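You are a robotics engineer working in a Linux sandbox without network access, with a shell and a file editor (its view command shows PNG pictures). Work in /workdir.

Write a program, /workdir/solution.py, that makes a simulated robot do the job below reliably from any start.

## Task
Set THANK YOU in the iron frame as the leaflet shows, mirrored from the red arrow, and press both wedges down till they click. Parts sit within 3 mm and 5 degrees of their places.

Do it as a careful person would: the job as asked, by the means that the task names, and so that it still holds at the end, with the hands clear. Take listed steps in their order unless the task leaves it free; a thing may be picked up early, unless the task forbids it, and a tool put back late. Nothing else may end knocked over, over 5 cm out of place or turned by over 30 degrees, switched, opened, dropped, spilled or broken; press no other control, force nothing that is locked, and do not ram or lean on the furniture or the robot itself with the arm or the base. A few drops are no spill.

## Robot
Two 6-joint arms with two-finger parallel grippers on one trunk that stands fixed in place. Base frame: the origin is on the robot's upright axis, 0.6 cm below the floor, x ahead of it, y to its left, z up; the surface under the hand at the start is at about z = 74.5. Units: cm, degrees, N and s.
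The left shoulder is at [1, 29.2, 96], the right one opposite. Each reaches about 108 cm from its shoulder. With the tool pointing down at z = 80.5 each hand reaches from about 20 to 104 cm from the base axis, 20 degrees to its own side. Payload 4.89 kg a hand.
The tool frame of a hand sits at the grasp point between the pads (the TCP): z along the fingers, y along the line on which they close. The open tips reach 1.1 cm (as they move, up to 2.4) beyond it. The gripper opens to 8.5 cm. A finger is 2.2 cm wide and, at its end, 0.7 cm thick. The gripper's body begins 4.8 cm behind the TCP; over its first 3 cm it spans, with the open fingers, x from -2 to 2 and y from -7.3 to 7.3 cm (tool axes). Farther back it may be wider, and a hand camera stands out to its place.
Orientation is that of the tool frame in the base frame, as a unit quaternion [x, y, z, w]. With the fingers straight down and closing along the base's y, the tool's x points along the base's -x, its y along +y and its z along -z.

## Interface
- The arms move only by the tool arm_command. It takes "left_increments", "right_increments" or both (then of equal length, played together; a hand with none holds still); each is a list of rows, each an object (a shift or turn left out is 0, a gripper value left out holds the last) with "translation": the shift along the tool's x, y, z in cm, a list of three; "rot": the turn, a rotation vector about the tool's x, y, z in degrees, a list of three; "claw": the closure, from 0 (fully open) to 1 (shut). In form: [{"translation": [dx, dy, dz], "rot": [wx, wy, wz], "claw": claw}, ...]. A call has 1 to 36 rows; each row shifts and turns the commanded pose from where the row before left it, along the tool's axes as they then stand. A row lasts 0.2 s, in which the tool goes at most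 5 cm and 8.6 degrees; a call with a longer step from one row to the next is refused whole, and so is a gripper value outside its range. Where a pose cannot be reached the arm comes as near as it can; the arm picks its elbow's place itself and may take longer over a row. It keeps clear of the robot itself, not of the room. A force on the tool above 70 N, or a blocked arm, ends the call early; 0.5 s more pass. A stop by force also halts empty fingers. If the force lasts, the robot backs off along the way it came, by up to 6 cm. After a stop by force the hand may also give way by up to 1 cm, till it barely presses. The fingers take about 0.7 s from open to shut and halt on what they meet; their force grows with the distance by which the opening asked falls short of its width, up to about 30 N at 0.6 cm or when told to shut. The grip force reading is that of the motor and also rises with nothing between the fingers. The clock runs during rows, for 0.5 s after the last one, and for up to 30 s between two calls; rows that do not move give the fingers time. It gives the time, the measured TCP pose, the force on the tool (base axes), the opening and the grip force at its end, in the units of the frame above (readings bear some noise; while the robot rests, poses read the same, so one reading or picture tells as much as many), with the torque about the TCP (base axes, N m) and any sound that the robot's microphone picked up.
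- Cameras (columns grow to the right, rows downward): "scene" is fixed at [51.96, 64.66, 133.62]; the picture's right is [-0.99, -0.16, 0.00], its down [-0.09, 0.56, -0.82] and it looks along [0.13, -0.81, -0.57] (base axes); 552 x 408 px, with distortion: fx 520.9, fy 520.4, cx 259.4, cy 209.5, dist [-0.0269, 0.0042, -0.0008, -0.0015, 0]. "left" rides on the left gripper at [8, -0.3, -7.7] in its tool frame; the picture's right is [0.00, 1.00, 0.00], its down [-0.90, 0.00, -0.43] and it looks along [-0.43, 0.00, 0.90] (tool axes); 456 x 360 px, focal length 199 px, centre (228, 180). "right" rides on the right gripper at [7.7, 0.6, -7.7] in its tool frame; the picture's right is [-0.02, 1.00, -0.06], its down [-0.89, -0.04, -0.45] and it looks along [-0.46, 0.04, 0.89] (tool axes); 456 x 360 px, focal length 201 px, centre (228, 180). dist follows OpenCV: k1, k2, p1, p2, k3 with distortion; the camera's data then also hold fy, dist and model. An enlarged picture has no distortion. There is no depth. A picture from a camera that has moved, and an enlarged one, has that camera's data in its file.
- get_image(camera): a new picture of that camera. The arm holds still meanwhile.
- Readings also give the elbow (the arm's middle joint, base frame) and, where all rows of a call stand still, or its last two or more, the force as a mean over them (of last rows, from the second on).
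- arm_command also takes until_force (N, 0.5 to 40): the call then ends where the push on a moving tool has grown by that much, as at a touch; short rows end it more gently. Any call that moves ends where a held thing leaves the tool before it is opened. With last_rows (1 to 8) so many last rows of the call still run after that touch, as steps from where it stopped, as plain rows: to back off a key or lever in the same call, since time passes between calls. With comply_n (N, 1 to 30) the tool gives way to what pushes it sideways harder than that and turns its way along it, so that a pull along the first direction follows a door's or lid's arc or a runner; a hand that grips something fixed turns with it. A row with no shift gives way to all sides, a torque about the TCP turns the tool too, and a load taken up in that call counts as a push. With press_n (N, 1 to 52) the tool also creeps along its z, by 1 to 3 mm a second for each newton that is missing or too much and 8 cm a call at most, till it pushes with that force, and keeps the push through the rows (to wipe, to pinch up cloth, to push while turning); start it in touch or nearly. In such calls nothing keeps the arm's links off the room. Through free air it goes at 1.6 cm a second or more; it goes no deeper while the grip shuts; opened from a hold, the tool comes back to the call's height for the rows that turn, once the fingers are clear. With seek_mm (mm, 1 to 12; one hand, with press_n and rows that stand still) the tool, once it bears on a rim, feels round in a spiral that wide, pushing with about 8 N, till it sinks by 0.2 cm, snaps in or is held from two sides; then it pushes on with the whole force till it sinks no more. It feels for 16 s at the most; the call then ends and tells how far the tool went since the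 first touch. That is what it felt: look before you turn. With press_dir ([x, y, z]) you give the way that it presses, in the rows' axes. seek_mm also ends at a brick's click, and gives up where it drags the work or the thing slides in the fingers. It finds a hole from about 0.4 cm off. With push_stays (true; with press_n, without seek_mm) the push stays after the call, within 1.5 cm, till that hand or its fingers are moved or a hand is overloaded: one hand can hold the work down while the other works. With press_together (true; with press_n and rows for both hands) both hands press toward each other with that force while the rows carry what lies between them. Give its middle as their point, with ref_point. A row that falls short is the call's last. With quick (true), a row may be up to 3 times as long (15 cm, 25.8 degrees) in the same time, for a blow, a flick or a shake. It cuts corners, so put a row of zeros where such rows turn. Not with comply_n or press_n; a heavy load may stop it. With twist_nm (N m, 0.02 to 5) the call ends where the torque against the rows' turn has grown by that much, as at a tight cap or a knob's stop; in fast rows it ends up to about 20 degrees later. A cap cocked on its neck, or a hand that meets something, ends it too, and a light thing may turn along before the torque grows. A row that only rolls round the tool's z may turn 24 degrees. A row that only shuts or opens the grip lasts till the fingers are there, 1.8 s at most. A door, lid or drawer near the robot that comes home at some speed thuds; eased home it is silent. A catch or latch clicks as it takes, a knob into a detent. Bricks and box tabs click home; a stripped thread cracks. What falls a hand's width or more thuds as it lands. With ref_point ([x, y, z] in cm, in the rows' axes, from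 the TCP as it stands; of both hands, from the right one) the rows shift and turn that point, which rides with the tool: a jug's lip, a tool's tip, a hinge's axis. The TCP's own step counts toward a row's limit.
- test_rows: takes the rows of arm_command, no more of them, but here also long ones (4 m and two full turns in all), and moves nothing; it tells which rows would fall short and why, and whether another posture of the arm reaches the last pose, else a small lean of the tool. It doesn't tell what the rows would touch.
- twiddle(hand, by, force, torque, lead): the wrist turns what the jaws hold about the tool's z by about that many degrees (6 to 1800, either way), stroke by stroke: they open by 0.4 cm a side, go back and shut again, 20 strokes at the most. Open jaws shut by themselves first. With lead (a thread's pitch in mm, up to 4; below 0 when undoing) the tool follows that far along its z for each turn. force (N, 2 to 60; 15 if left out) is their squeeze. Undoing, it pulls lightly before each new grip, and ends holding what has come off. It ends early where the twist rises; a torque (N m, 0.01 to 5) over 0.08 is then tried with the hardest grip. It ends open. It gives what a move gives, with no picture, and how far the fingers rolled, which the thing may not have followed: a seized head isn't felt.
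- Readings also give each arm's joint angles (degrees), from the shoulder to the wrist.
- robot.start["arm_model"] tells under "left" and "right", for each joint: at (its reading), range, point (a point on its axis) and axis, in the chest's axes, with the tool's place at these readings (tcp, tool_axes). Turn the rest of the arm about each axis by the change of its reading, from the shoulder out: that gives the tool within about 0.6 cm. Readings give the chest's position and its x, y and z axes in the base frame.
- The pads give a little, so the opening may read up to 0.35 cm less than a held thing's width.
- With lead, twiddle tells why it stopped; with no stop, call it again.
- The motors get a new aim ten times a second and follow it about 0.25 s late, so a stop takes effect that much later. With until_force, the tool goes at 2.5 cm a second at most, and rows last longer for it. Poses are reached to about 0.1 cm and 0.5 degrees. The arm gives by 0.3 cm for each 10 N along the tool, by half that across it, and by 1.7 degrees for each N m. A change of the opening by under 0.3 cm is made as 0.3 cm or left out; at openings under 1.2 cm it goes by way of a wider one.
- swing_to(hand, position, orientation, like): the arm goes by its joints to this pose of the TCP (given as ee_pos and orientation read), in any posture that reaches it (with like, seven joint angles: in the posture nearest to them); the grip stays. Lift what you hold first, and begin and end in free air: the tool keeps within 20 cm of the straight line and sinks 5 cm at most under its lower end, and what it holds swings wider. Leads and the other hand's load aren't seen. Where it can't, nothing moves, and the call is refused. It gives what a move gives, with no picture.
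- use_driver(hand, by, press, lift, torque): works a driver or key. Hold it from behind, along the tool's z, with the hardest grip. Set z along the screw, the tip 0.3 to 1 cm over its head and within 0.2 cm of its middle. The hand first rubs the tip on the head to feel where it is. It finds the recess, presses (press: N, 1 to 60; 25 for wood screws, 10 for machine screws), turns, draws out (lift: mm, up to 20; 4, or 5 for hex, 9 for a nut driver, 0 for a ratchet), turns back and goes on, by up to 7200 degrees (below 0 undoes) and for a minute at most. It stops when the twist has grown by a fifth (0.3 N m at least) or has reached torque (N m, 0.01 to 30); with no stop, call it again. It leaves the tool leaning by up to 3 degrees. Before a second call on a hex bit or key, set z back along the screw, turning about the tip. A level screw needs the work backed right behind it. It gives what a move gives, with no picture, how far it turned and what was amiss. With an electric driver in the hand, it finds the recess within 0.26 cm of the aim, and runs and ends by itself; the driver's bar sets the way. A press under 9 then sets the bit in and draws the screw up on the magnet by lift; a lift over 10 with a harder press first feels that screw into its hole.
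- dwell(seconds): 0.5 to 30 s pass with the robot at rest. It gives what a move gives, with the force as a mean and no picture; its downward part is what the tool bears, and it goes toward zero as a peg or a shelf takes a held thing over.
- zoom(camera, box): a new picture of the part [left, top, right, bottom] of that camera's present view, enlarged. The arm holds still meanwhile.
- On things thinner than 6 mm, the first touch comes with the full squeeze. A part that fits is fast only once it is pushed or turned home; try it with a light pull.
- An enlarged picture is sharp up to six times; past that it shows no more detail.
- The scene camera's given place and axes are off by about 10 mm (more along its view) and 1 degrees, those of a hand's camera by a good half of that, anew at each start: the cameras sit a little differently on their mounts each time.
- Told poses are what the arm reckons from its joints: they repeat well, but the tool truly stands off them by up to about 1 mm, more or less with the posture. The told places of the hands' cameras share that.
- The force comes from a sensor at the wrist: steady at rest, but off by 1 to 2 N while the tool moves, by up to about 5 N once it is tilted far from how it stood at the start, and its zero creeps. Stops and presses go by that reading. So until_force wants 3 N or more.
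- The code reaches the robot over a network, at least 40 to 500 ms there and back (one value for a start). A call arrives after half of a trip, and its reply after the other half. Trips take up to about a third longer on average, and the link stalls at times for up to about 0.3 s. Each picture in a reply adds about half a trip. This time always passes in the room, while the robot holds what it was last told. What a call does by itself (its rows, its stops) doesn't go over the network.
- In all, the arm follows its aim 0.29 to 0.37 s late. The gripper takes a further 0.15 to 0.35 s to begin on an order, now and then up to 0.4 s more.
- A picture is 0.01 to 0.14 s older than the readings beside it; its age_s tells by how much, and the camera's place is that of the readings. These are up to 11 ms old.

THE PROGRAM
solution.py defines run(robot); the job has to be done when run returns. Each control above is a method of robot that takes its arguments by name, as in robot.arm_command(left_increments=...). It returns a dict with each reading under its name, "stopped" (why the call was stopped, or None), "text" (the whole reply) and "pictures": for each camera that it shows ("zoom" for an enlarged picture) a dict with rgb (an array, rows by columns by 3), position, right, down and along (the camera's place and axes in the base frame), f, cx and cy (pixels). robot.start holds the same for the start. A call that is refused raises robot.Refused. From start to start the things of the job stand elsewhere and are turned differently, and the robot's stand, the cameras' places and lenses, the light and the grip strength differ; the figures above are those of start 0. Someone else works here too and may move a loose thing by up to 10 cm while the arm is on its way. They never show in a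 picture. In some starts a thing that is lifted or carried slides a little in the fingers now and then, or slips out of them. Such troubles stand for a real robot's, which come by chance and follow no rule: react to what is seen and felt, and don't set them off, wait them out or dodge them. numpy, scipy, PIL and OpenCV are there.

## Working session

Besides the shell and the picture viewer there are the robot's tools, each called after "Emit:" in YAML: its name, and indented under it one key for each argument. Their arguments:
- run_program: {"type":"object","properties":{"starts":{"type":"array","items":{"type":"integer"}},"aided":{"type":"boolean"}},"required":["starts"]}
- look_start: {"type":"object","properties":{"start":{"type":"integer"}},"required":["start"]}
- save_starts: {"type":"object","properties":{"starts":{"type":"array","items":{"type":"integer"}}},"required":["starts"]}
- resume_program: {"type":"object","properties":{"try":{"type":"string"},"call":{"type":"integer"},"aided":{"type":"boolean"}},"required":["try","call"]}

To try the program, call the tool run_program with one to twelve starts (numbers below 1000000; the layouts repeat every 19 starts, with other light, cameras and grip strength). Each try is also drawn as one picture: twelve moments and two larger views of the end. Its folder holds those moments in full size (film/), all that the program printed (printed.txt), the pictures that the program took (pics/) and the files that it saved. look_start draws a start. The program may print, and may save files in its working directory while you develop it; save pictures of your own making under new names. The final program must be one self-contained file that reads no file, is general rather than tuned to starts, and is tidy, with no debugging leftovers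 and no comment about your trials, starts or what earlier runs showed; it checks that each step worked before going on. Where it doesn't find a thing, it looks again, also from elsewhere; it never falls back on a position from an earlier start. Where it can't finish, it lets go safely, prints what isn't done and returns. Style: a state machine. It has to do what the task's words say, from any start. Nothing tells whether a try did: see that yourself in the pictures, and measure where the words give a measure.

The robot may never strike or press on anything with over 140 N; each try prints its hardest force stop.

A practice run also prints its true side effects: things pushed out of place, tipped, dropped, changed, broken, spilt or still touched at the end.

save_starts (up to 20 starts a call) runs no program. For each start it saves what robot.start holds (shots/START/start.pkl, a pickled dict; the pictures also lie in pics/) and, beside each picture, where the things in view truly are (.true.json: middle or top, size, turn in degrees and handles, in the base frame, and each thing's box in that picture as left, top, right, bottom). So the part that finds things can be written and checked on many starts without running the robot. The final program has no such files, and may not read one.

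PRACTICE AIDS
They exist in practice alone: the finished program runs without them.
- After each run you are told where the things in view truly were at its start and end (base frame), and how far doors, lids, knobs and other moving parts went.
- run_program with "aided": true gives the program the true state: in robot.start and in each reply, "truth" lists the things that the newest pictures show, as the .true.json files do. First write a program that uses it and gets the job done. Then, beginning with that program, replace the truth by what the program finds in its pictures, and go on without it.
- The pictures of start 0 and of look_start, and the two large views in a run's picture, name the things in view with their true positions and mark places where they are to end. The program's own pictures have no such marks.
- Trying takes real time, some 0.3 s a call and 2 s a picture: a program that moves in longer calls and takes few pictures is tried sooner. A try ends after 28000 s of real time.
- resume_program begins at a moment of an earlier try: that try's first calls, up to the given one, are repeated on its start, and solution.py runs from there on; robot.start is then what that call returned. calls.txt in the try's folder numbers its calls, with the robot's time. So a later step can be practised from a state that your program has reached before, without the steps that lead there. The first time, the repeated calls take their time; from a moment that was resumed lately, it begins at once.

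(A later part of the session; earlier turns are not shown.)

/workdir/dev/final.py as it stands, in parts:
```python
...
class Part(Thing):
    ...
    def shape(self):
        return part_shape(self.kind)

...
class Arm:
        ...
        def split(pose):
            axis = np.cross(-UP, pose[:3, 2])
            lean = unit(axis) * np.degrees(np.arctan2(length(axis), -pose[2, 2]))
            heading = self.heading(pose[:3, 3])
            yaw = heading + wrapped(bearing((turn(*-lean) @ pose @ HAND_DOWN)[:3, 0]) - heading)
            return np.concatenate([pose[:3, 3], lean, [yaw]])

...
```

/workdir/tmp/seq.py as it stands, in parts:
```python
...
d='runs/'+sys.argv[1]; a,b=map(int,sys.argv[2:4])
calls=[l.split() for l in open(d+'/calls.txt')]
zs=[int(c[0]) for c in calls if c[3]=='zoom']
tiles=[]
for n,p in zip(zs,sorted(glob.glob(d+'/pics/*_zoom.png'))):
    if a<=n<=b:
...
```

Emit:
run_program:
  starts: [76,77,78,79,80,81,82,83,84]

```text
start 76: the program ran to its end; ended at 778 s after 360 calls; force stops 0; side effects: none; picture: runs/042_start76/film.png
truly, at the start (base frame, cm): letter t block middle [56.1, -18.8, 76.6], turned 97.0 degrees; letter h block middle [65.9, 21.1, 76.6], turned 124.0 degrees; letter a block middle [69.8, -30.2, 76.6], turned -81.0 degrees; letter n block middle [55.2, 10.2, 76.6], turned -83.0 degrees; letter k block middle [80.1, -6.0, 76.6], turned -8.0 degrees; letter y block middle [70.6, -37.4, 76.6], turned 119.0 degrees; letter o block middle [80.9, -13.2, 76.6], turned -168.0 degrees; letter u block middle [81.0, -28.9, 76.6], turned 100.0 degrees; sprig block middle [58.6, 3.1, 76.6], turned -4.0 degrees; brass wedge middle [54.5, -7.6, 76.4], turned 112.0 degrees; brass wedge middle [82.6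, -18.6, 76.4], turned 41.0 degrees; letter l block middle [77.9, 7.3, 76.5], turned -88.0 degrees; iron type frame middle [69.1, -8.5, 76.2], turned -93.0 degrees; green project board middle [68.6, -8.5, 74.9], turned -93.0 degrees; letter e block middle [68.2, -24.7, 76.6], turned -95.0 degrees
truly, at the end (base frame, cm): letter t block middle [71.7, -16.1, 77.1], turned -93.0 degrees; letter h block middle [71.8, -13.3, 77.1], turned -93.0 degrees; letter a block middle [72.0, -10.1, 77.1], turned -93.0 degrees; letter n block middle [72.2, -6.7, 77.1], turned -93.0 degrees; letter k block middle [72.4, -3.5, 77.1], turned -93.0 degrees; letter y block middle [65.8, -15.7, 77.1], turned -93.0 degrees; letter o block middle [65.9, -12.5, 77.1], turned 87.0 degrees; letter u block middle [66.1, -9.1, 77.1], turned -93.0 degrees; sprig block middle [66.4, -4.7, 77.1], turned -93.0 degrees; brass wedge middle [72.5, -0.9, 77.0], turned -93.0 degrees; brass wedge middle [66.6, -0.6, 77.0], turned -93.0 degrees; beech feed block middle [69.0, 69.7, 77.2], turned -90.0 degrees
THANK YOU is set, and both wedges have clicked.

start 77: the program ran to its end; ended at 840 s after 420 calls; force stops 0; side effects: none; picture: runs/042_start77/film.png
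truly, at the start (base frame, cm): letter t block middle [72.7, -23.0, 75.8], turned -119.0 degrees; letter h block middle [60.8, 10.8, 75.8], turned 107.0 degrees; letter a block middle [92.3, -12.7, 75.8], turned 111.0 degrees; letter n block middle [88.6, 23.9, 75.5], turned -16.0 degrees; letter k block middle [64.9, -1.0, 75.8], turned 37.0 degrees; letter y block middle [87.1, -6.3, 75.8], turned 84.0 degrees; letter o block middle [62.0, 23.7, 75.8], turned 105.0 degrees; letter u block middle [73.8, -15.3, 75.8], turned 154.0 degrees; sprig block middle [58.5, 34.8, 75.8], turned -46.0 degrees; brass wedge middle [80.9, -22.7, 75.7], turned 139.0 degrees; brass wedge middle [89.1, -23.5, 75.7], turned -34.0 degrees; letter l block middle [80.0, 25.6, 75.8], turned -71.0 degrees; iron type frame middle [76.2, 7.8, 75.4], turned -76.0 degrees; green project board middle [75.7, 7.7, 74.2], turned -76.0 degrees; letter e block middle [80.1, -8.2, 75.7], turned -78.0 degrees
truly, at the end (base frame, cm): letter t block middle [80.8, 1.3, 76.3], turned -76.0 degrees; letter h block middle [80.1, 4.0, 76.3], turned -76.0 degrees; letter a block middle [79.4, 7.0, 76.3], turned -76.0 degrees; letter n block middle [78.5, 10.3, 76.3], turned -76.0 degrees; letter k block middle [77.8, 13.3, 76.3], turned -76.0 degrees; letter y block middle [75.1, 0.0, 76.3], turned -76.0 degrees; letter o block middle [74.4, 3.1, 76.3], turned 104.0 degrees; letter u block middle [73.6, 6.3, 76.3], turned -76.0 degrees; sprig block middle [72.5, 10.5, 76.3], turned -76.0 degrees; brass wedge middle [77.2, 15.8, 76.2], turned -77.0 degrees; brass wedge middle [71.6, 14.4, 76.2], turned -77.0 degrees
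Setback in pick: stopped in row 6 (left hand): the held thing left the tool; the commanded pose is now the measured one
Setback in bring: stopped in row 6 (right hand): the held thing left the tool; the commanded pose is now the measured one
Setback in pick: the sprig does not lie as it did
THANK YOU is set, and both wedges have clicked.

start 78: the program ran to its end; ended at 821 s after 373 calls; force stops 0; side effects: none; picture: runs/042_start78/film.png
truly, at the start (base frame, cm): letter t block middle [54.4, -5.3, 76.6], turned -65.0 degrees; letter h block middle [50.5, 5.5, 76.3], turned -75.0 degrees; letter a block middle [73.5, 23.8, 76.6], turned 44.0 degrees; letter n block middle [62.2, -24.0, 76.6], turned 111.0 degrees; letter k block middle [59.1, 28.7, 76.6], turned 15.0 degrees; letter y block middle [52.2, -19.8, 76.6], turned 43.0 degrees; letter o block middle [78.6, -18.8, 76.4], turned 144.0 degrees; letter u block middle [66.4, 33.0, 76.2], turned -93.0 degrees; sprig block middle [61.5, 17.1, 76.6], turned 96.0 degrees; brass wedge middle [80.0, -5.2, 76.3], turned 62.0 degrees; brass wedge middle [52.8, 2.1, 76.5], turned -10.0 degrees; letter e block middle [64.2, -17.8, 76.6], turned -98.0 degrees; letter l block middle [74.8, 12.3, 76.5], turned -91.0 degrees; iron type frame middle [65.7, -2.4, 76.2], turned -96.0 degrees; green project board middle [65.2, -2.3, 75.0], turned -96.0 degrees
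truly, at the end (base frame, cm): letter t block middle [67.8, -9.8, 77.1], turned -96.0 degrees; letter h block middle [68.1, -7.1, 77.1], turned -96.0 degrees; letter a block middle [68.4, -4.1, 77.1], turned -96.0 degrees; letter n block middle [68.7, -0.8, 77.1], turned 84.0 degrees; letter k block middle [69.0, 2.2, 77.1], turned -96.0 degrees; letter y block middle [62.2, -9.1, 77.1], turned -96.0 degrees; letter o block middle [62.5, -6.1, 77.1], turned 84.0 degrees; letter u block middle [62.9, -2.9, 77.1], turned -96.0 degrees; sprig block middle [63.3, 1.4, 77.1], turned -96.0 degrees; brass wedge middle [63.7, 5.2, 77.0], turned 86.0 degrees; brass wedge middle [69.2, 4.6, 77.0], turned -97.0 degrees
THANK YOU is set, and both wedges have clicked.

start 79: the program ran to its end; ended at 997 s after 436 calls; force stops 0; side effects: none; picture: runs/042_start79/film.png
truly, at the start (base frame, cm): letter t block middle [78.0, -9.6, 75.7], turned -47.0 degrees; letter h block middle [47.3, -2.2, 75.8], turned 59.0 degrees; letter a block middle [77.9, -20.9, 75.6], turned 53.0 degrees; letter n block middle [75.5, 24.6, 75.1], turned 98.0 degrees; letter k block middle [48.0, -17.0, 75.6], turned 53.0 degrees; letter y block middle [52.5, 29.8, 75.9], turned -31.0 degrees; letter o block middle [66.7, -23.5, 75.1], turned 74.0 degrees; letter u block middle [74.0, 34.7, 75.6], turned 38.0 degrees; sprig block middle [57.6, 41.2, 75.9], turned -138.0 degrees; brass wedge middle [75.8, 16.8, 75.5], turned 125.0 degrees; brass wedge middle [54.6, -19.8, 75.8], turned -154.0 degrees; letter l block middle [67.1, 29.3, 76.0], turned -79.0 degrees; iron type frame middle [61.0, 13.1, 75.6], turned -84.0 degrees; green project board middle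 [60.6, 13.1, 74.4], turned -84.0 degrees; greeting leaflet middle [90.3, 16.0, 87.3], turned -84.0 degrees; letter e block middle [62.5, -2.3, 76.0], turned -86.0 degrees
truly, at the end (base frame, cm): letter t block middle [64.3, 6.8, 76.4], turned -84.0 degrees; letter h block middle [64.1, 9.2, 76.4], turned 96.0 degrees; letter a block middle [63.8, 12.0, 76.4], turned -84.0 degrees; letter n block middle [63.5, 15.0, 76.4], turned -84.0 degrees; letter k block middle [63.3, 17.9, 76.4], turned -84.0 degrees; letter y block middle [59.1, 6.4, 76.4], turned -85.0 degrees; letter o block middle [58.9, 9.2, 76.4], turned -85.0 degrees; letter u block middle [58.6, 12.2, 76.4], turned -85.0 degrees; sprig block middle [58.2, 16.1, 76.4], turned -84.0 degrees; brass wedge middle [57.9, 19.6, 76.3], turned 95.0 degrees; brass wedge middle [63.0, 20.1, 76.3], turned 96.0 degrees; beech feed block middle [49.0, 90.4, 76.4], turned -81.0 degrees
Setback in bring: stopped in row 15 (right hand): the held thing left the tool; the commanded pose is now the measured one
Setback in pick: the wedge does not lie as it did
THANK YOU is set, and both wedges have clicked.

start 80: the program ran to its end; ended at 885 s after 424 calls; force stops 0; side effects: none; picture: runs/042_start80/film.png
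truly, at the start (base frame, cm): letter t block middle [61.2, -29.5, 75.6], turned 116.0 degrees; letter h block middle [76.4, 35.4, 75.6], turned 178.0 degrees; letter a block middle [75.5, -31.1, 75.6], turned 136.0 degrees; letter n block middle [54.7, 5.3, 75.6], turned -97.0 degrees; letter k block middle [81.0, -2.0, 75.2], turned -35.0 degrees; letter y block middle [81.8, 14.6, 75.2], turned -100.0 degrees; letter o block middle [61.1, -20.2, 75.6], turned 45.0 degrees; letter u block middle [50.2, 14.5, 74.8], turned 129.0 degrees; sprig block middle [58.9, 30.7, 75.6], turned 161.0 degrees; brass wedge middle [52.5, -2.9, 75.5], turned 1.0 degrees; brass wedge middle [80.7, -8.7, 74.6], turned -4.0 degrees; iron type frame middle [66.2, 4.9, 75.2], turned -93.0 degrees; letter l block middle [74.7, 20.7, 75.6], turned -88.0 degrees; green project board middle [65.8, 4.9, 74.1], turned -93.0 degrees; letter e block middle [65.3, -11.4, 75.6], turned -95.0 degrees
truly, at the end (base frame, cm): letter t block middle [68.5, -2.0, 76.1], turned -94.0 degrees; letter h block middle [68.7, 0.5, 76.1], turned 86.0 degrees; letter a block middle [68.9, 3.4, 76.1], turned -94.0 degrees; letter n block middle [69.1, 6.4, 76.1], turned -94.0 degrees; letter k block middle [69.2, 9.3, 76.1], turned -93.0 degrees; letter y block middle [63.2, -1.5, 76.1], turned -94.0 degrees; letter o block middle [63.4, 1.4, 76.1], turned -94.0 degrees; letter u block middle [63.6, 4.4, 76.1], turned -94.0 degrees; sprig block middle [63.8, 8.4, 76.1], turned -94.0 degrees; brass wedge middle [69.3, 11.6, 76.0], turned -93.0 degrees; brass wedge middle [64.1, 11.9, 76.0], turned -94.0 degrees
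THANK YOU is set, and both wedges have clicked.

start 81: the program ran to its end; ended at 818 s after 397 calls; force stops 0; side effects: none; picture: runs/042_start81/film.png
truly, at the start (base frame, cm): letter t block middle [35.7, -68.8, 75.0], turned -60.0 degrees; letter h block middle [39.3, -63.2, 75.0], turned 5.0 degrees; letter a block middle [52.0, -15.8, 75.0], turned 122.0 degrees; letter n block middle [51.3, -60.9, 75.0], turned -53.0 degrees; letter k block middle [72.8, -24.7, 75.0], turned 127.0 degrees; letter y block middle [33.4, -61.4, 75.0], turned 12.0 degrees; letter o block middle [55.6, -55.1, 75.0], turned 158.0 degrees; letter u block middle [58.3, -14.0, 75.0], turned 56.0 degrees; sprig block middle [72.4, -17.1, 75.0], turned 24.0 degrees; brass wedge middle [34.6, -35.4, 74.0], turned -40.0 degrees; brass wedge middle [34.7, -50.2, 74.9], turned 88.0 degrees; letter l block middle [65.9, -30.2, 75.0], turned -116.0 degrees
truly, at the end (base frame, cm): letter t block middle [50.3, -47.0, 75.5], turned -121.0 degrees; letter h block middle [51.6, -44.8, 75.5], turned -121.0 degrees; letter a block middle [53.2, -42.3, 75.5], turned -121.0 degrees; letter n block middle [54.8, -39.6, 75.5], turned -121.0 degrees; letter k block middle [56.3, -37.1, 75.5], turned -121.0 degrees; letter y block middle [45.8, -44.1, 75.5], turned -121.0 degrees; letter o block middle [47.4, -41.6, 75.5], turned -121.0 degrees; letter u block middle [48.9, -39.0, 75.5], turned -121.0 degrees; sprig block middle [51.0, -35.5, 75.5], turned -121.0 degrees; brass wedge middle [52.9, -32.3, 75.4], turned 60.0 degrees; brass wedge middle [57.5, -35.1, 75.4], turned -121.0 degrees; letter e block middle [43.5, -53.2, 74.9], turned -123.0 degrees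; iron type frame middle [51.6, -39.8, 74.6], turned -121.0 degrees; green project board middle [51.1, -39.5, 73.5], turned -121.0 degrees
Setback in pick: the fingers did not get hold of the A
THANK YOU is set, and both wedges have clicked.

start 82: the program ran to its end; ended at 792 s after 372 calls; force stops 0; side effects: none; picture: runs/042_start82/film.png
truly, at the start (base frame, cm): letter t block middle [83.6, -26.4, 74.7], turned 38.0 degrees; letter h block middle [50.4, 35.5, 75.3], turned -115.0 degrees; letter a block middle [62.5, 36.3, 75.4], turned 73.0 degrees; letter n block middle [52.8, 22.1, 75.2], turned 61.0 degrees; letter k block middle [58.5, 14.3, 75.4], turned -10.0 degrees; letter y block middle [55.2, 26.5, 75.4], turned -126.0 degrees; letter o block middle [61.4, -1.0, 75.4], turned 107.0 degrees; letter u block middle [81.0, 22.2, 75.4], turned -39.0 degrees; sprig block middle [60.1, 7.2, 75.4], turned 139.0 degrees; brass wedge middle [68.5, -14.3, 75.3], turned 26.0 degrees; brass wedge middle [86.1, -2.8, 75.3], turned -153.0 degrees; letter e block middle [75.3, -6.0, 75.4], turned -80.0 degrees; letter l block middle [76.4, 25.7, 75.5], turned -73.0 degrees
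truly, at the end (base frame, cm): letter t block middle [76.4, 2.5, 76.0], turned -78.0 degrees; letter h block middle [75.8, 5.2, 76.0], turned -78.0 degrees; letter a block middle [75.2, 8.2, 76.0], turned -78.0 degrees; letter n block middle [74.5, 11.4, 76.0], turned -78.0 degrees; letter k block middle [73.8, 14.5, 75.9], turned -78.0 degrees; letter y block middle [70.8, 1.5, 76.0], turned -78.0 degrees; letter o block middle [70.2, 4.5, 76.0], turned 102.0 degrees; letter u block middle [69.5, 7.7, 76.0], turned -78.0 degrees; sprig block middle [68.6, 11.9, 76.0], turned -78.0 degrees; brass wedge middle [73.3, 16.8, 75.8], turned -78.0 degrees; brass wedge middle [67.8, 15.7, 75.8], turned 102.0 degrees; beech feed block middle [51.9, 77.8, 75.9], turned -69.0 degrees
THANK YOU is set, and both wedges have clicked.

start 83: the program ran to its end; ended at 745 s after 368 calls; force stops 0; side effects: none; picture: runs/042_start83/film.png
truly, at the start (base frame, cm): letter t block middle [73.9, -33.2, 75.1], turned 73.0 degrees; letter h block middle [79.4, 3.8, 75.9], turned 12.0 degrees; letter a block middle [80.2, 33.9, 75.9], turned -17.0 degrees; letter n block middle [53.2, 15.6, 75.6], turned -166.0 degrees; letter k block middle [84.8, -19.0, 75.5], turned 164.0 degrees; letter y block middle [72.2, 29.2, 75.9], turned 130.0 degrees; letter o block middle [60.5, -26.3, 75.9], turned 2.0 degrees; letter u block middle [77.3, 38.9, 75.5], turned -69.0 degrees; sprig block middle [65.1, 28.4, 75.9], turned -175.0 degrees; brass wedge middle [80.8, -3.6, 75.7], turned 141.0 degrees; brass wedge middle [74.4, -26.6, 75.7], turned 172.0 degrees; iron type frame middle [69.4, 3.9, 75.5], turned -90.0 degrees; green project board middle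 [68.9, 3.9, 74.2], turned -90.0 degrees; letter l block middle [77.0, 19.3, 75.8], turned -85.0 degrees; letter e block middle [69.5, -11.4, 75.8], turned -92.0 degrees
truly, at the end (base frame, cm): letter t block middle [72.4, -3.5, 76.4], turned -90.0 degrees; letter h block middle [72.4, -0.7, 76.4], turned -90.0 degrees; letter a block middle [72.4, 2.5, 76.4], turned -90.0 degrees; letter n block middle [72.4, 5.9, 76.4], turned 90.0 degrees; letter k block middle [72.3, 9.1, 76.4], turned -90.0 degrees; letter y block middle [66.6, -3.4, 76.4], turned -90.0 degrees; letter o block middle [66.6, -0.2, 76.4], turned -90.0 degrees; letter u block middle [66.5, 3.2, 76.4], turned -90.0 degrees; sprig block middle [66.6, 7.6, 76.4], turned -90.0 degrees; brass wedge middle [66.5, 11.6, 76.3], turned 91.0 degrees; brass wedge middle [72.4, 11.6, 76.3], turned 91.0 degrees
THANK YOU is set, and both wedges have clicked.

start 84: the program ran to its end; ended at 767 s after 390 calls; force stops 0; side effects: none; picture: runs/042_start84/film.png
truly, at the start (base frame, cm): letter t block middle [77.9, 29.6, 75.9], turned 77.0 degrees; letter h block middle [62.7, 1.4, 75.9], turned 98.0 degrees; letter a block middle [56.4, -12.0, 75.9], turned -175.0 degrees; letter n block middle [53.0, -21.2, 75.9], turned -174.0 degrees; letter k block middle [72.8, -26.6, 75.9], turned 153.0 degrees; letter y block middle [62.8, -26.4, 75.9], turned -116.0 degrees; letter o block middle [73.1, 23.6, 75.9], turned -147.0 degrees; letter u block middle [90.9, 5.4, 75.8], turned 36.0 degrees; sprig block middle [72.3, 32.0, 75.9], turned 101.0 degrees; brass wedge middle [82.1, -16.0, 75.8], turned -7.0 degrees; brass wedge middle [77.3, -37.9, 75.5], turned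 24.0 degrees; letter e block middle [70.1, -16.0, 75.9], turned -106.0 degrees; letter l block middle [85.3, 11.8, 76.0], turned -99.0 degrees; iron type frame middle [73.9, -1.1, 75.6], turned -104.0 degrees; green project board middle [73.4, -1.0, 74.4], turned -104.0 degrees
truly, at the end (base frame, cm): letter t block middle [74.9, -8.6, 76.4], turned -104.0 degrees; letter h block middle [75.5, -6.0, 76.4], turned -104.0 degrees; letter a block middle [76.2, -3.1, 76.4], turned -104.0 degrees; letter n block middle [77.0, 0.0, 76.4], turned 76.0 degrees; letter k block middle [77.8, 2.9, 76.4], turned -104.0 degrees; letter y block middle [69.5, -7.2, 76.4], turned -104.0 degrees; letter o block middle [70.2, -4.2, 76.4], turned 76.0 degrees; letter u block middle [71.0, -1.1, 76.4], turned -104.0 degrees; sprig block middle [72.1, 2.9, 76.4], turned -105.0 degrees; brass wedge middle [78.3, 5.2, 76.3], turned -104.0 degrees; brass wedge middle [73.0, 6.6, 76.3], turned 76.0 degrees
THANK YOU is set, and both wedges have clicked.
```

Emit:
run_program:
  starts: [85,86,87,88,89,90,91,92,93,94]

```text
start 85: the program ran to its end; ended at 824 s after 422 calls; force stops 0; side effects: none; picture: runs/043_start85/film.png
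truly, at the start (base frame, cm): letter t block middle [54.4, -12.2, 76.0], turned 178.0 degrees; letter h block middle [51.0, -18.8, 76.0], turned 146.0 degrees; letter a block middle [53.2, 36.3, 76.0], turned 38.0 degrees; letter n block middle [45.6, 11.0, 75.6], turned 162.0 degrees; letter k block middle [72.4, 17.0, 76.0], turned 168.0 degrees; letter y block middle [45.4, 31.2, 75.6], turned -169.0 degrees; letter o block middle [69.7, -19.0, 76.0], turned -27.0 degrees; letter u block middle [76.2, -10.3, 76.0], turned -86.0 degrees; sprig block middle [56.3, 46.2, 75.7], turned -17.0 degrees; brass wedge middle [63.9, -12.0, 75.9], turned -129.0 degrees; brass wedge middle [76.7, -17.2, 75.9], turned 63.0 degrees; letter e block middle [63.0, -5.7, 76.0], turned -90.0 degrees; iron type frame middle [62.4, 10.2, 75.6], turned -88.0 degrees; green project board middle [61.9, 10.2, 74.5], turned -88.0 degrees; letter l block middle [69.3, 26.4, 76.0], turned -83.0 degrees; greeting leaflet middle [88.9, 15.4, 87.4], turned -86.0 degrees
truly, at the end (base frame, cm): letter t block middle [65.3, 3.6, 76.4], turned -88.0 degrees; letter h block middle [65.2, 6.1, 76.4], turned 92.0 degrees; letter a block middle [65.0, 9.0, 76.4], turned -88.0 degrees; letter n block middle [65.0, 12.1, 76.4], turned 92.0 degrees; letter k block middle [64.8, 15.0, 76.4], turned -88.0 degrees; letter y block middle [60.0, 3.5, 76.4], turned -88.0 degrees; letter o block middle [60.0, 6.3, 76.4], turned -88.0 degrees; letter u block middle [59.9, 9.4, 76.4], turned -88.0 degrees; sprig block middle [59.7, 13.3, 76.4], turned -88.0 degrees; brass wedge middle [64.7, 17.2, 76.3], turned -88.0 degrees; brass wedge middle [59.5, 17.0, 76.3], turned -87.0 degrees
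Setback in pick: the T does not lie as it did
Setback in bring: stopped in row 7 (right hand): the held thing left the tool; the commanded pose is now the measured one
THANK YOU is set, and both wedges have clicked.

start 86: the program ran to its end; ended at 837 s after 378 calls; force stops 0; side effects: none; picture: runs/043_start86/film.png
truly, at the start (base frame, cm): letter t block middle [51.9, 8.5, 75.1], turned 178.0 degrees; letter h block middle [66.1, 41.1, 75.9], turned -40.0 degrees; letter a block middle [51.0, 15.7, 75.5], turned -11.0 degrees; letter n block middle [65.8, 33.5, 75.9], turned 93.0 degrees; letter k block middle [57.1, -8.5, 75.9], turned 107.0 degrees; letter y block middle [56.2, 3.9, 75.9], turned -40.0 degrees; letter o block middle [83.8, -12.3, 75.9], turned 51.0 degrees; letter u block middle [61.1, 47.4, 75.9], turned -165.0 degrees; sprig block middle [54.5, 38.4, 75.9], turned 6.0 degrees; brass wedge middle [78.9, 2.6, 75.8], turned 158.0 degrees; brass wedge middle [76.7, -14.7, 75.8], turned 93.0 degrees; letter l block middle [74.1, 32.3, 76.0], turned -80.0 degrees; iron type frame middle [67.9, 15.4, 75.5], turned -85.0 degrees; greeting leaflet middle [95.3, 20.3, 87.2], turned -85.0 degrees; green project board middle [67.4, 15.4, 74.3], turned -85.0 degrees; letter e block middle [69.5, -0.8, 75.9], turned -87.0 degrees
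truly, at the end (base frame, cm): letter t block middle [71.3, 8.8, 76.4], turned -84.0 degrees; letter h block middle [71.1, 11.4, 76.4], turned -84.0 degrees; letter a block middle [70.7, 14.3, 76.4], turned -84.0 degrees; letter n block middle [70.5, 17.5, 76.4], turned 96.0 degrees; letter k block middle [70.2, 20.4, 76.4], turned -85.0 degrees; letter y block middle [65.9, 8.4, 76.4], turned -85.0 degrees; letter o block middle [65.6, 11.4, 76.4], turned -85.0 degrees; letter u block middle [65.3, 14.5, 76.4], turned -84.0 degrees; sprig block middle [65.0, 18.6, 76.4], turned -84.0 degrees; brass wedge middle [69.9, 22.7, 76.3], turned 95.0 degrees; brass wedge middle [59.5, -13.6, 75.8], turned 41.0 degrees
Setback in pick: the K does not lie as it did
Setback in bring: the wedge cannot be put in as it is held
Setback in set_down: the wedge has turned in the fingers
Not done: the wedge is not in its place

start 87: the program ran to its end; ended at 741 s after 370 calls; force stops 0; side effects: none; picture: runs/043_start87/film.png
truly, at the start (base frame, cm): letter t block middle [61.0, 10.8, 75.2], turned 110.0 degrees; letter h block middle [75.8, -24.4, 75.2], turned -47.0 degrees; letter a block middle [64.1, 22.6, 75.2], turned 101.0 degrees; letter n block middle [74.0, 30.0, 75.2], turned 99.0 degrees; letter k block middle [83.9, 7.9, 75.2], turned 156.0 degrees; letter y block middle [61.6, -3.6, 75.2], turned -172.0 degrees; letter o block middle [85.6, -27.5, 75.2], turned -82.0 degrees; letter u block middle [85.1, 17.8, 75.2], turned 89.0 degrees; sprig block middle [65.4, 35.7, 75.2], turned -155.0 degrees; brass wedge middle [85.2, -15.3, 75.1], turned -34.0 degrees; brass wedge middle [65.1, -20.0, 75.1], turned 58.0 degrees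; letter l block middle [79.9, 21.2, 75.3], turned -81.0 degrees; letter e block middle [74.8, -11.4, 75.1], turned -88.0 degrees; iron type frame middle [73.6, 4.6, 74.8], turned -86.0 degrees; green project board middle [73.2, 4.6, 73.7], turned -86.0 degrees
truly, at the end (base frame, cm): letter t block middle [76.9, -2.1, 75.7], turned -86.0 degrees; letter h block middle [76.7, 0.5, 75.7], turned -86.0 degrees; letter a block middle [76.5, 3.4, 75.7], turned -86.0 degrees; letter n block middle [76.2, 6.6, 75.7], turned 94.0 degrees; letter k block middle [76.0, 9.6, 75.7], turned -86.0 degrees; letter y block middle [71.4, -2.4, 75.7], turned -86.0 degrees; letter o block middle [71.2, 0.6, 75.7], turned -86.0 degrees; letter u block middle [71.0, 3.8, 75.7], turned -86.0 degrees; sprig block middle [70.7, 7.9, 75.7], turned -86.0 degrees; brass wedge middle [70.4, 11.6, 75.6], turned -86.0 degrees; brass wedge middle [75.9, 12.0, 75.6], turned 93.0 degrees
THANK YOU is set, and both wedges have clicked.

start 88: the program ran to its end; ended at 733 s after 396 calls; force stops 0; side effects: none; picture: runs/043_start88/film.png
truly, at the start (base frame, cm): letter t block middle [58.3, 3.8, 75.7], turned -16.0 degrees; letter h block middle [75.7, -1.5, 75.7], turned 4.0 degrees; letter a block middle [81.4, 6.8, 75.7], turned 63.0 degrees; letter n block middle [53.2, -49.1, 75.7], turned -156.0 degrees; letter k block middle [57.9, -5.1, 75.7], turned -157.0 degrees; letter y block middle [52.9, -42.3, 75.7], turned -135.0 degrees; letter o block middle [70.3, -58.9, 75.0], turned -179.0 degrees; letter u block middle [82.8, -16.4, 75.6], turned 136.0 degrees; sprig block middle [50.3, -20.0, 75.6], turned -74.0 degrees; brass wedge middle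 [79.9, -34.0, 74.7], turned 2.0 degrees; brass wedge middle [78.8, -26.6, 75.6], turned 9.0 degrees; letter e block middle [62.9, -35.0, 75.9], turned -106.0 degrees; letter l block middle [78.1, -6.7, 75.9], turned -99.0 degrees; iron type frame middle [66.7, -19.9, 75.4], turned -104.0 degrees; green project board middle [66.3, -19.8, 74.2], turned -104.0 degrees
truly, at the end (base frame, cm): letter t block middle [67.7, -27.1, 76.2], turned -104.0 degrees; letter h block middle [68.3, -24.7, 76.2], turned -104.0 degrees; letter a block middle [68.9, -21.9, 76.2], turned -104.0 degrees; letter n block middle [69.7, -18.9, 76.2], turned 76.0 degrees; letter k block middle [70.4, -16.1, 76.2], turned -104.0 degrees; letter y block middle [62.6, -25.7, 76.2], turned -104.0 degrees; letter o block middle [63.3, -23.0, 76.2], turned 76.0 degrees; letter u block middle [64.0, -20.0, 76.2], turned -104.0 degrees; sprig block middle [65.0, -16.2, 76.2], turned -104.0 degrees; brass wedge middle [65.9, -12.7, 76.1], turned -105.0 degrees; brass wedge middle [71.0, -14.0, 76.1], turned -104.0 degrees
Setback in pick: stopped in row 6 (right hand): the held thing left the tool; the commanded pose is now the measured one
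THANK YOU is set, and both wedges have clicked.

start 89: the program ran to its end; ended at 846 s after 363 calls; force stops 0; side effects: none; picture: runs/043_start89/film.png
truly, at the start (base frame, cm): letter t block middle [48.3, -8.9, 75.2], turned -115.0 degrees; letter h block middle [72.5, -6.2, 75.2], turned -45.0 degrees; letter a block middle [65.6, 42.7, 75.2], turned -164.0 degrees; letter n block middle [58.1, 28.6, 75.2], turned -159.0 degrees; letter k block middle [74.3, 16.8, 74.9], turned 63.0 degrees; letter y block middle [57.7, 48.0, 75.2], turned 56.0 degrees; letter o block middle [75.3, 4.7, 74.9], turned 58.0 degrees; letter u block middle [71.1, 31.1, 75.2], turned 142.0 degrees; sprig block middle [42.6, 28.3, 75.2], turned -101.0 degrees; brass wedge middle [52.4, -16.3, 75.1], turned 164.0 degrees; brass wedge middle [58.0, -7.9, 75.1], turned -142.0 degrees; letter e block middle [60.0, -3.0, 75.2], turned -88.0 degrees; letter l block middle [65.4, 30.2, 75.1], turned -81.0 degrees; iron type frame middle [58.8, 13.3, 74.8], turned -86.0 degrees; green project board middle [58.3, 13.3, 73.6], turned -86.0 degrees
truly, at the end (base frame, cm): letter t block middle [62.3, 6.1, 75.8], turned -86.0 degrees; letter h block middle [62.1, 8.9, 75.8], turned 94.0 degrees; letter a block middle [61.9, 12.0, 75.8], turned -86.0 degrees; letter n block middle [61.6, 15.4, 75.8], turned 94.0 degrees; letter k block middle [61.4, 18.7, 75.8], turned -86.0 degrees; letter y block middle [56.4, 5.8, 75.8], turned -86.0 degrees; letter o block middle [56.2, 8.9, 75.8], turned -86.0 degrees; letter u block middle [56.0, 12.3, 75.8], turned -86.0 degrees; sprig block middle [55.6, 16.7, 75.8], turned -86.0 degrees; brass wedge middle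 [55.3, 20.8, 75.6], turned 93.0 degrees; brass wedge middle [61.2, 21.2, 75.6], turned 93.0 degrees; beech feed block middle [51.6, 86.5, 75.9], turned -79.0 degrees
THANK YOU is set, and both wedges have clicked.

start 90: the program ran to its end; ended at 693 s after 380 calls; force stops 0; side effects: none; picture: runs/043_start90/film.png
truly, at the start (base frame, cm): letter t block middle [86.0, 0.5, 76.4], turned -157.0 degrees; letter h block middle [88.7, -16.9, 76.4], turned 48.0 degrees; letter a block middle [80.1, -31.6, 76.3], turned -41.0 degrees; letter n block middle [93.2, -23.9, 76.4], turned 151.0 degrees; letter k block middle [56.5, 32.0, 76.4], turned 129.0 degrees; letter y block middle [66.9, -14.5, 76.4], turned -13.0 degrees; letter o block middle [62.5, 14.3, 76.4], turned -160.0 degrees; letter u block middle [54.0, 13.5, 76.1], turned 59.0 degrees; sprig block middle [61.3, 3.8, 76.4], turned 104.0 degrees; brass wedge middle [71.4, -20.4, 76.3], turned 153.0 degrees; brass wedge middle [74.1, -34.7, 75.6], turned 85.0 degrees; letter l block middle [77.7, 19.2, 76.3], turned -71.0 degrees; letter e block middle [77.4, -12.8, 76.4], turned -78.0 degrees; iron type frame middle [73.8, 2.3, 76.1], turned -76.0 degrees; green project board middle [73.3, 2.2, 74.8], turned -76.0 degrees; greeting leaflet middle [100.8, 6.8, 87.7], turned -75.0 degrees
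truly, at the end (base frame, cm): letter t block middle [78.5, -4.4, 77.0], turned -76.0 degrees; letter h block middle [77.8, -1.6, 77.0], turned -76.0 degrees; letter a block middle [77.1, 1.5, 77.0], turned -76.0 degrees; letter n block middle [76.3, 4.9, 77.0], turned 104.0 degrees; letter k block middle [75.5, 8.1, 77.0], turned -76.0 degrees; letter y block middle [72.6, -5.7, 77.0], turned -77.0 degrees; letter o block middle [71.9, -2.5, 77.0], turned 104.0 degrees; letter u block middle [71.1, 0.8, 77.0], turned -76.0 degrees; sprig block middle [70.1, 5.2, 77.0], turned -77.0 degrees; brass wedge middle [69.1, 9.2, 76.9], turned 103.0 degrees; brass wedge middle [74.9, 10.6, 76.9], turned -78.0 degrees
Setback in pick: the H does not lie as it did
THANK YOU is set, and both wedges have clicked.

start 91: the program ran to its end; ended at 759 s after 367 calls; force stops 0; side effects: none; picture: runs/043_start91/film.png
truly, at the start (base frame, cm): letter t block middle [46.3, -8.7, 75.3], turned -134.0 degrees; letter h block middle [43.8, 29.8, 75.2], turned 111.0 degrees; letter a block middle [74.5, -25.1, 75.3], turned 68.0 degrees; letter n block middle [72.4, 15.9, 75.6], turned 65.0 degrees; letter k block middle [45.5, 16.2, 75.5], turned -124.0 degrees; letter y block middle [75.6, 27.2, 74.8], turned 108.0 degrees; letter o block middle [71.3, -4.9, 75.6], turned -99.0 degrees; letter u block middle [48.0, 21.4, 75.6], turned 157.0 degrees; sprig block middle [47.8, 37.1, 75.6], turned -139.0 degrees; brass wedge middle [53.0, -17.1, 75.5], turned -9.0 degrees; brass wedge middle [77.0, -12.5, 75.1], turned -52.0 degrees; letter l block middle [67.4, 24.9, 75.6], turned -82.0 degrees; iron type frame middle [60.8, 9.1, 75.2],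 turned -87.0 degrees; letter e block middle [61.6, -6.5, 75.6], turned -89.0 degrees; green project board middle [60.3, 9.0, 74.0], turned -87.0 degrees; greeting leaflet middle [90.1, 10.5, 86.9], turned -87.0 degrees
truly, at the end (base frame, cm): letter t block middle [63.9, 2.1, 76.1], turned -87.0 degrees; letter h block middle [63.8, 4.8, 76.1], turned -87.0 degrees; letter a block middle [63.7, 7.8, 76.1], turned -87.0 degrees; letter n block middle [63.5, 11.0, 76.1], turned -87.0 degrees; letter k block middle [63.4, 14.0, 76.1], turned -87.0 degrees; letter y block middle [58.4, 2.0, 76.1], turned -87.0 degrees; letter o block middle [58.3, 5.0, 76.1], turned 93.0 degrees; letter u block middle [58.0, 8.2, 76.1], turned -87.0 degrees; sprig block middle [57.8, 12.4, 76.1], turned -87.0 degrees; brass wedge middle [63.2, 16.5, 76.0], turned -88.0 degrees; brass wedge middle [57.7, 16.2, 76.0], turned -86.0 degrees
Setback in pick: the wedge does not lie as it did
THANK YOU is set, and both wedges have clicked.

start 92: the program ran to its end; ended at 791 s after 413 calls; force stops 0; side effects: none; picture: runs/043_start92/film.png
truly, at the start (base frame, cm): letter t block middle [93.8, -12.2, 76.2], turned 58.0 degrees; letter h block middle [84.9, 46.6, 76.6], turned 137.0 degrees; letter a block middle [62.6, -6.3, 76.5], turned 140.0 degrees; letter n block middle [58.7, 42.6, 76.4], turned -50.0 degrees; letter k block middle [79.4, -20.2, 76.3], turned -146.0 degrees; letter y block middle [59.2, 32.7, 76.3], turned 156.0 degrees; letter o block middle [87.2, 13.6, 76.6], turned 120.0 degrees; letter u block middle [76.9, 51.6, 76.4], turned -55.0 degrees; sprig block middle [64.2, 18.8, 76.6], turned -166.0 degrees; brass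 wedge middle [86.5, 19.2, 76.5], turned 89.0 degrees; brass wedge middle [86.4, -5.3, 76.5], turned 145.0 degrees; iron type frame middle [76.3, 15.8, 76.2], turned -86.0 degrees; green project board middle [75.8, 15.8, 75.0], turned -86.0 degrees; letter e block middle [77.3, 0.0, 76.6], turned -88.0 degrees
truly, at the end (base frame, cm): letter t block middle [79.6, 9.0, 77.1], turned -87.0 degrees; letter h block middle [79.4, 11.6, 77.1], turned 93.0 degrees; letter a block middle [79.2, 14.7, 77.1], turned -87.0 degrees; letter n block middle [79.0, 17.9, 77.1], turned -87.0 degrees; letter k block middle [78.8, 21.0, 77.1], turned -87.0 degrees; letter y block middle [74.0, 8.7, 77.1], turned -86.0 degrees; letter o block middle [73.8, 11.7, 77.1], turned 94.0 degrees; letter u block middle [73.6, 14.9, 77.1], turned -86.0 degrees; sprig block middle [73.3, 19.2, 77.1], turned -86.0 degrees; brass wedge middle [78.6, 23.3, 77.0], turned 94.0 degrees; brass wedge middle [73.0, 23.0, 77.0], turned 94.0 degrees
Setback in set_down: stopped in row 9 (right hand): the held thing left the tool; the commanded pose is now the measured one
Setback in pick: the Y does not lie as it did
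THANK YOU is set, and both wedges have clicked.

start 93: the program ran to its end; ended at 699 s after 364 calls; force stops 0; side effects: none; picture: runs/043_start93/film.png
truly, at the start (base frame, cm): letter t block middle [67.0, -43.7, 76.7], turned -49.0 degrees; letter h block middle [58.8, -24.7, 76.7], turned -21.0 degrees; letter a block middle [56.8, -18.6, 76.7], turned 19.0 degrees; letter n block middle [72.8, 20.7, 75.9], turned 114.0 degrees; letter k block middle [83.4, -6.3, 76.7], turned -140.0 degrees; letter y block middle [73.5, -38.2, 76.7], turned -81.0 degrees; letter o block middle [84.6, 0.4, 76.7], turned -68.0 degrees; letter u block middle [81.4, 10.5, 76.7], turned -43.0 degrees; sprig block middle [62.4, 16.2, 76.7], turned -159.0 degrees; brass wedge middle [80.1, -41.3, 76.6], turned 4.0 degrees; brass wedge middle [52.8, -46.0, 76.6], turned 84.0 degrees; letter e block middle [68.0, -31.5, 76.6], turned -100.0 degrees; letter l block middle [79.9, -1.7, 76.6], turned -93.0 degrees; iron type frame middle [70.1, -16.0, 76.3], turned -98.0 degrees; green project board middle [69.6, -16.0, 75.1], turned -98.0 degrees
truly, at the end (base frame, cm): letter t block middle [72.0, -23.8, 77.2], turned -98.0 degrees; letter h block middle [72.4, -21.1, 77.2], turned -98.0 degrees; letter a block middle [72.8, -17.9, 77.2], turned -98.0 degrees; letter n block middle [73.3, -14.5, 77.2], turned 82.0 degrees; letter k block middle [73.8, -11.3, 77.2], turned -98.0 degrees; letter y block middle [66.2, -23.0, 77.2], turned -98.0 degrees; letter o block middle [66.6, -19.8, 77.2], turned -98.0 degrees; letter u block middle [67.1, -16.4, 77.2], turned -98.0 degrees; sprig block middle [67.7, -12.0, 77.2], turned -98.0 degrees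; brass wedge middle [68.3, -8.0, 77.2], turned -99.0 degrees; brass wedge middle [74.1, -8.8, 77.1], turned -98.0 degrees
THANK YOU is set, and both wedges have clicked.

start 94: the program ran to its end; ended at 630 s after 345 calls; force stops 0; side effects: none; picture: runs/043_start94/film.png
truly, at the start (base frame, cm): letter t block middle [53.7, -37.6, 75.7], turned 111.0 degrees; letter h block middle [91.3, -5.3, 75.4], turned 12.0 degrees; letter a block middle [52.0, -45.3, 75.7], turned 103.0 degrees; letter n block middle [77.7, -58.4, 75.7], turned -95.0 degrees; letter k block middle [63.4, -1.3, 75.7], turned -47.0 degrees; letter y block middle [74.5, 8.7, 75.7], turned -99.0 degrees; letter o block middle [63.9, -46.7, 75.7], turned 7.0 degrees; letter u block middle [59.3, -53.7, 75.7], turned -51.0 degrees; sprig block middle [60.1, -14.3, 75.7], turned -54.0 degrees; brass wedge middle [85.9, -22.1, 75.6], turned -29.0 degrees; brass wedge middle [80.5, -40.8, 75.6], turned -105.0 degrees; iron type frame middle [71.4, -24.3, 75.3], turned -102.0 degrees; green project board middle [71.0, -24.2, 74.1], turned -102.0 degrees; letter l block middle [82.5, -9.9, 75.6], turned -97.0 degrees; letter e block middle [68.0, -40.4, 75.6], turned -104.0 degrees
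truly, at the end (base frame, cm): letter t block middle [72.7, -31.9, 76.2], turned -102.0 degrees; letter h block middle [73.3, -29.3, 76.2], turned -102.0 degrees; letter a block middle [73.9, -26.3, 76.2], turned -102.0 degrees; letter n block middle [74.6, -23.1, 76.2], turned -102.0 degrees; letter k block middle [75.2, -20.1, 76.2], turned -102.0 degrees; letter y block middle [67.2, -30.6, 76.2], turned -102.0 degrees; letter o block middle [67.9, -27.6, 76.2], turned -102.0 degrees; letter u block middle [68.6, -24.5, 76.2], turned -102.0 degrees; sprig block middle [69.4, -20.4, 76.2], turned -102.0 degrees; brass wedge middle [70.2, -16.6, 76.1], turned -102.0 degrees; brass wedge middle [75.7, -17.7, 76.1], turned 78.0 degrees
THANK YOU is set, and both wedges have clicked.
```

```bash
cd /workdir && sed -n 345,380p runs/043_start86/calls.txt | tr '\n' ';'; python3 - <<'E'
import glob,cv2,numpy as np
d='/workdir/runs/043_start86'
calls=[l.split() for l in open(d+'/calls.txt')]
zs=[int(c[0]) for c in calls if c[3]=='zoom']
ps=list(zip(zs,sorted(glob.glob(d+'/pics/*_zoom.png'))))[-16:]
tiles=[]
for n,p in ps:
    print(n,p)
    im=cv2.imread(p); s=min(400/im.shape[1],320/im.shape[0]); im=cv2.resize(im,None,fx=s,fy=s,interpolation=cv2.INTER_AREA)
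    t=np.zeros((320,400,3),np.uint8); t[:im.shape[0],:im.shape[1]]=im
    cv2.putText(t,str(n),(3,16),0,0.55,(0,255,255),2); tiles.append(t)
cv2.imwrite('/workdir/tmp/a.png',np.vstack([np.hstack(tiles[i:i+4]) for i in range(0,16,4)]))
E
```

```text
345 756.3 s arm_command;346 761.3 s arm_command;347 761.7 s zoom;348 763.7 s arm_command;349 766.9 s arm_command;350 769.3 s arm_command;351 771.5 s arm_command;352 777.4 s arm_command;353 777.7 s zoom;354 778.8 s zoom;355 780.9 s arm_command;356 782.3 s arm_command;357 785.5 s arm_command;358 785.9 s zoom;359 788.5 s arm_command;360 789.9 s arm_command;361 792.9 s arm_command;362 793.3 s zoom;363 796.9 s arm_command;364 797.2 s zoom;365 800.9 s arm_command;366 801.2 s zoom;367 805.0 s arm_command;368 805.4 s zoom;369 809.3 s arm_command;370 809.6 s zoom;371 813.5 s arm_command;372 813.8 s zoom;373 826.3 s arm_command;374 827.9 s arm_command;375 830.2 s arm_command;376 831.6 s arm_command;377 835.7 s arm_command;378 837.1 s arm_command;314 /workdir/runs/043_start86/pics/357_zoom.png
321 /workdir/runs/043_start86/pics/364_zoom.png
322 /workdir/runs/043_start86/pics/365_zoom.png
325 /workdir/runs/043_start86/pics/369_zoom.png
336 /workdir/runs/043_start86/pics/380_zoom.png
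338 /workdir/runs/043_start86/pics/382_zoom.png
347 /workdir/runs/043_start86/pics/392_zoom.png
353 /workdir/runs/043_start86/pics/398_zoom.png
354 /workdir/runs/043_start86/pics/399_zoom.png
358 /workdir/runs/043_start86/pics/403_zoom.png
362 /workdir/runs/043_start86/pics/407_zoom.png
364 /workdir/runs/043_start86/pics/410_zoom.png
366 /workdir/runs/043_start86/pics/412_zoom.png
368 /workdir/runs/043_start86/pics/414_zoom.png
370 /workdir/runs/043_start86/pics/416_zoom.png
372 /workdir/runs/043_start86/pics/418_zoom.png
```

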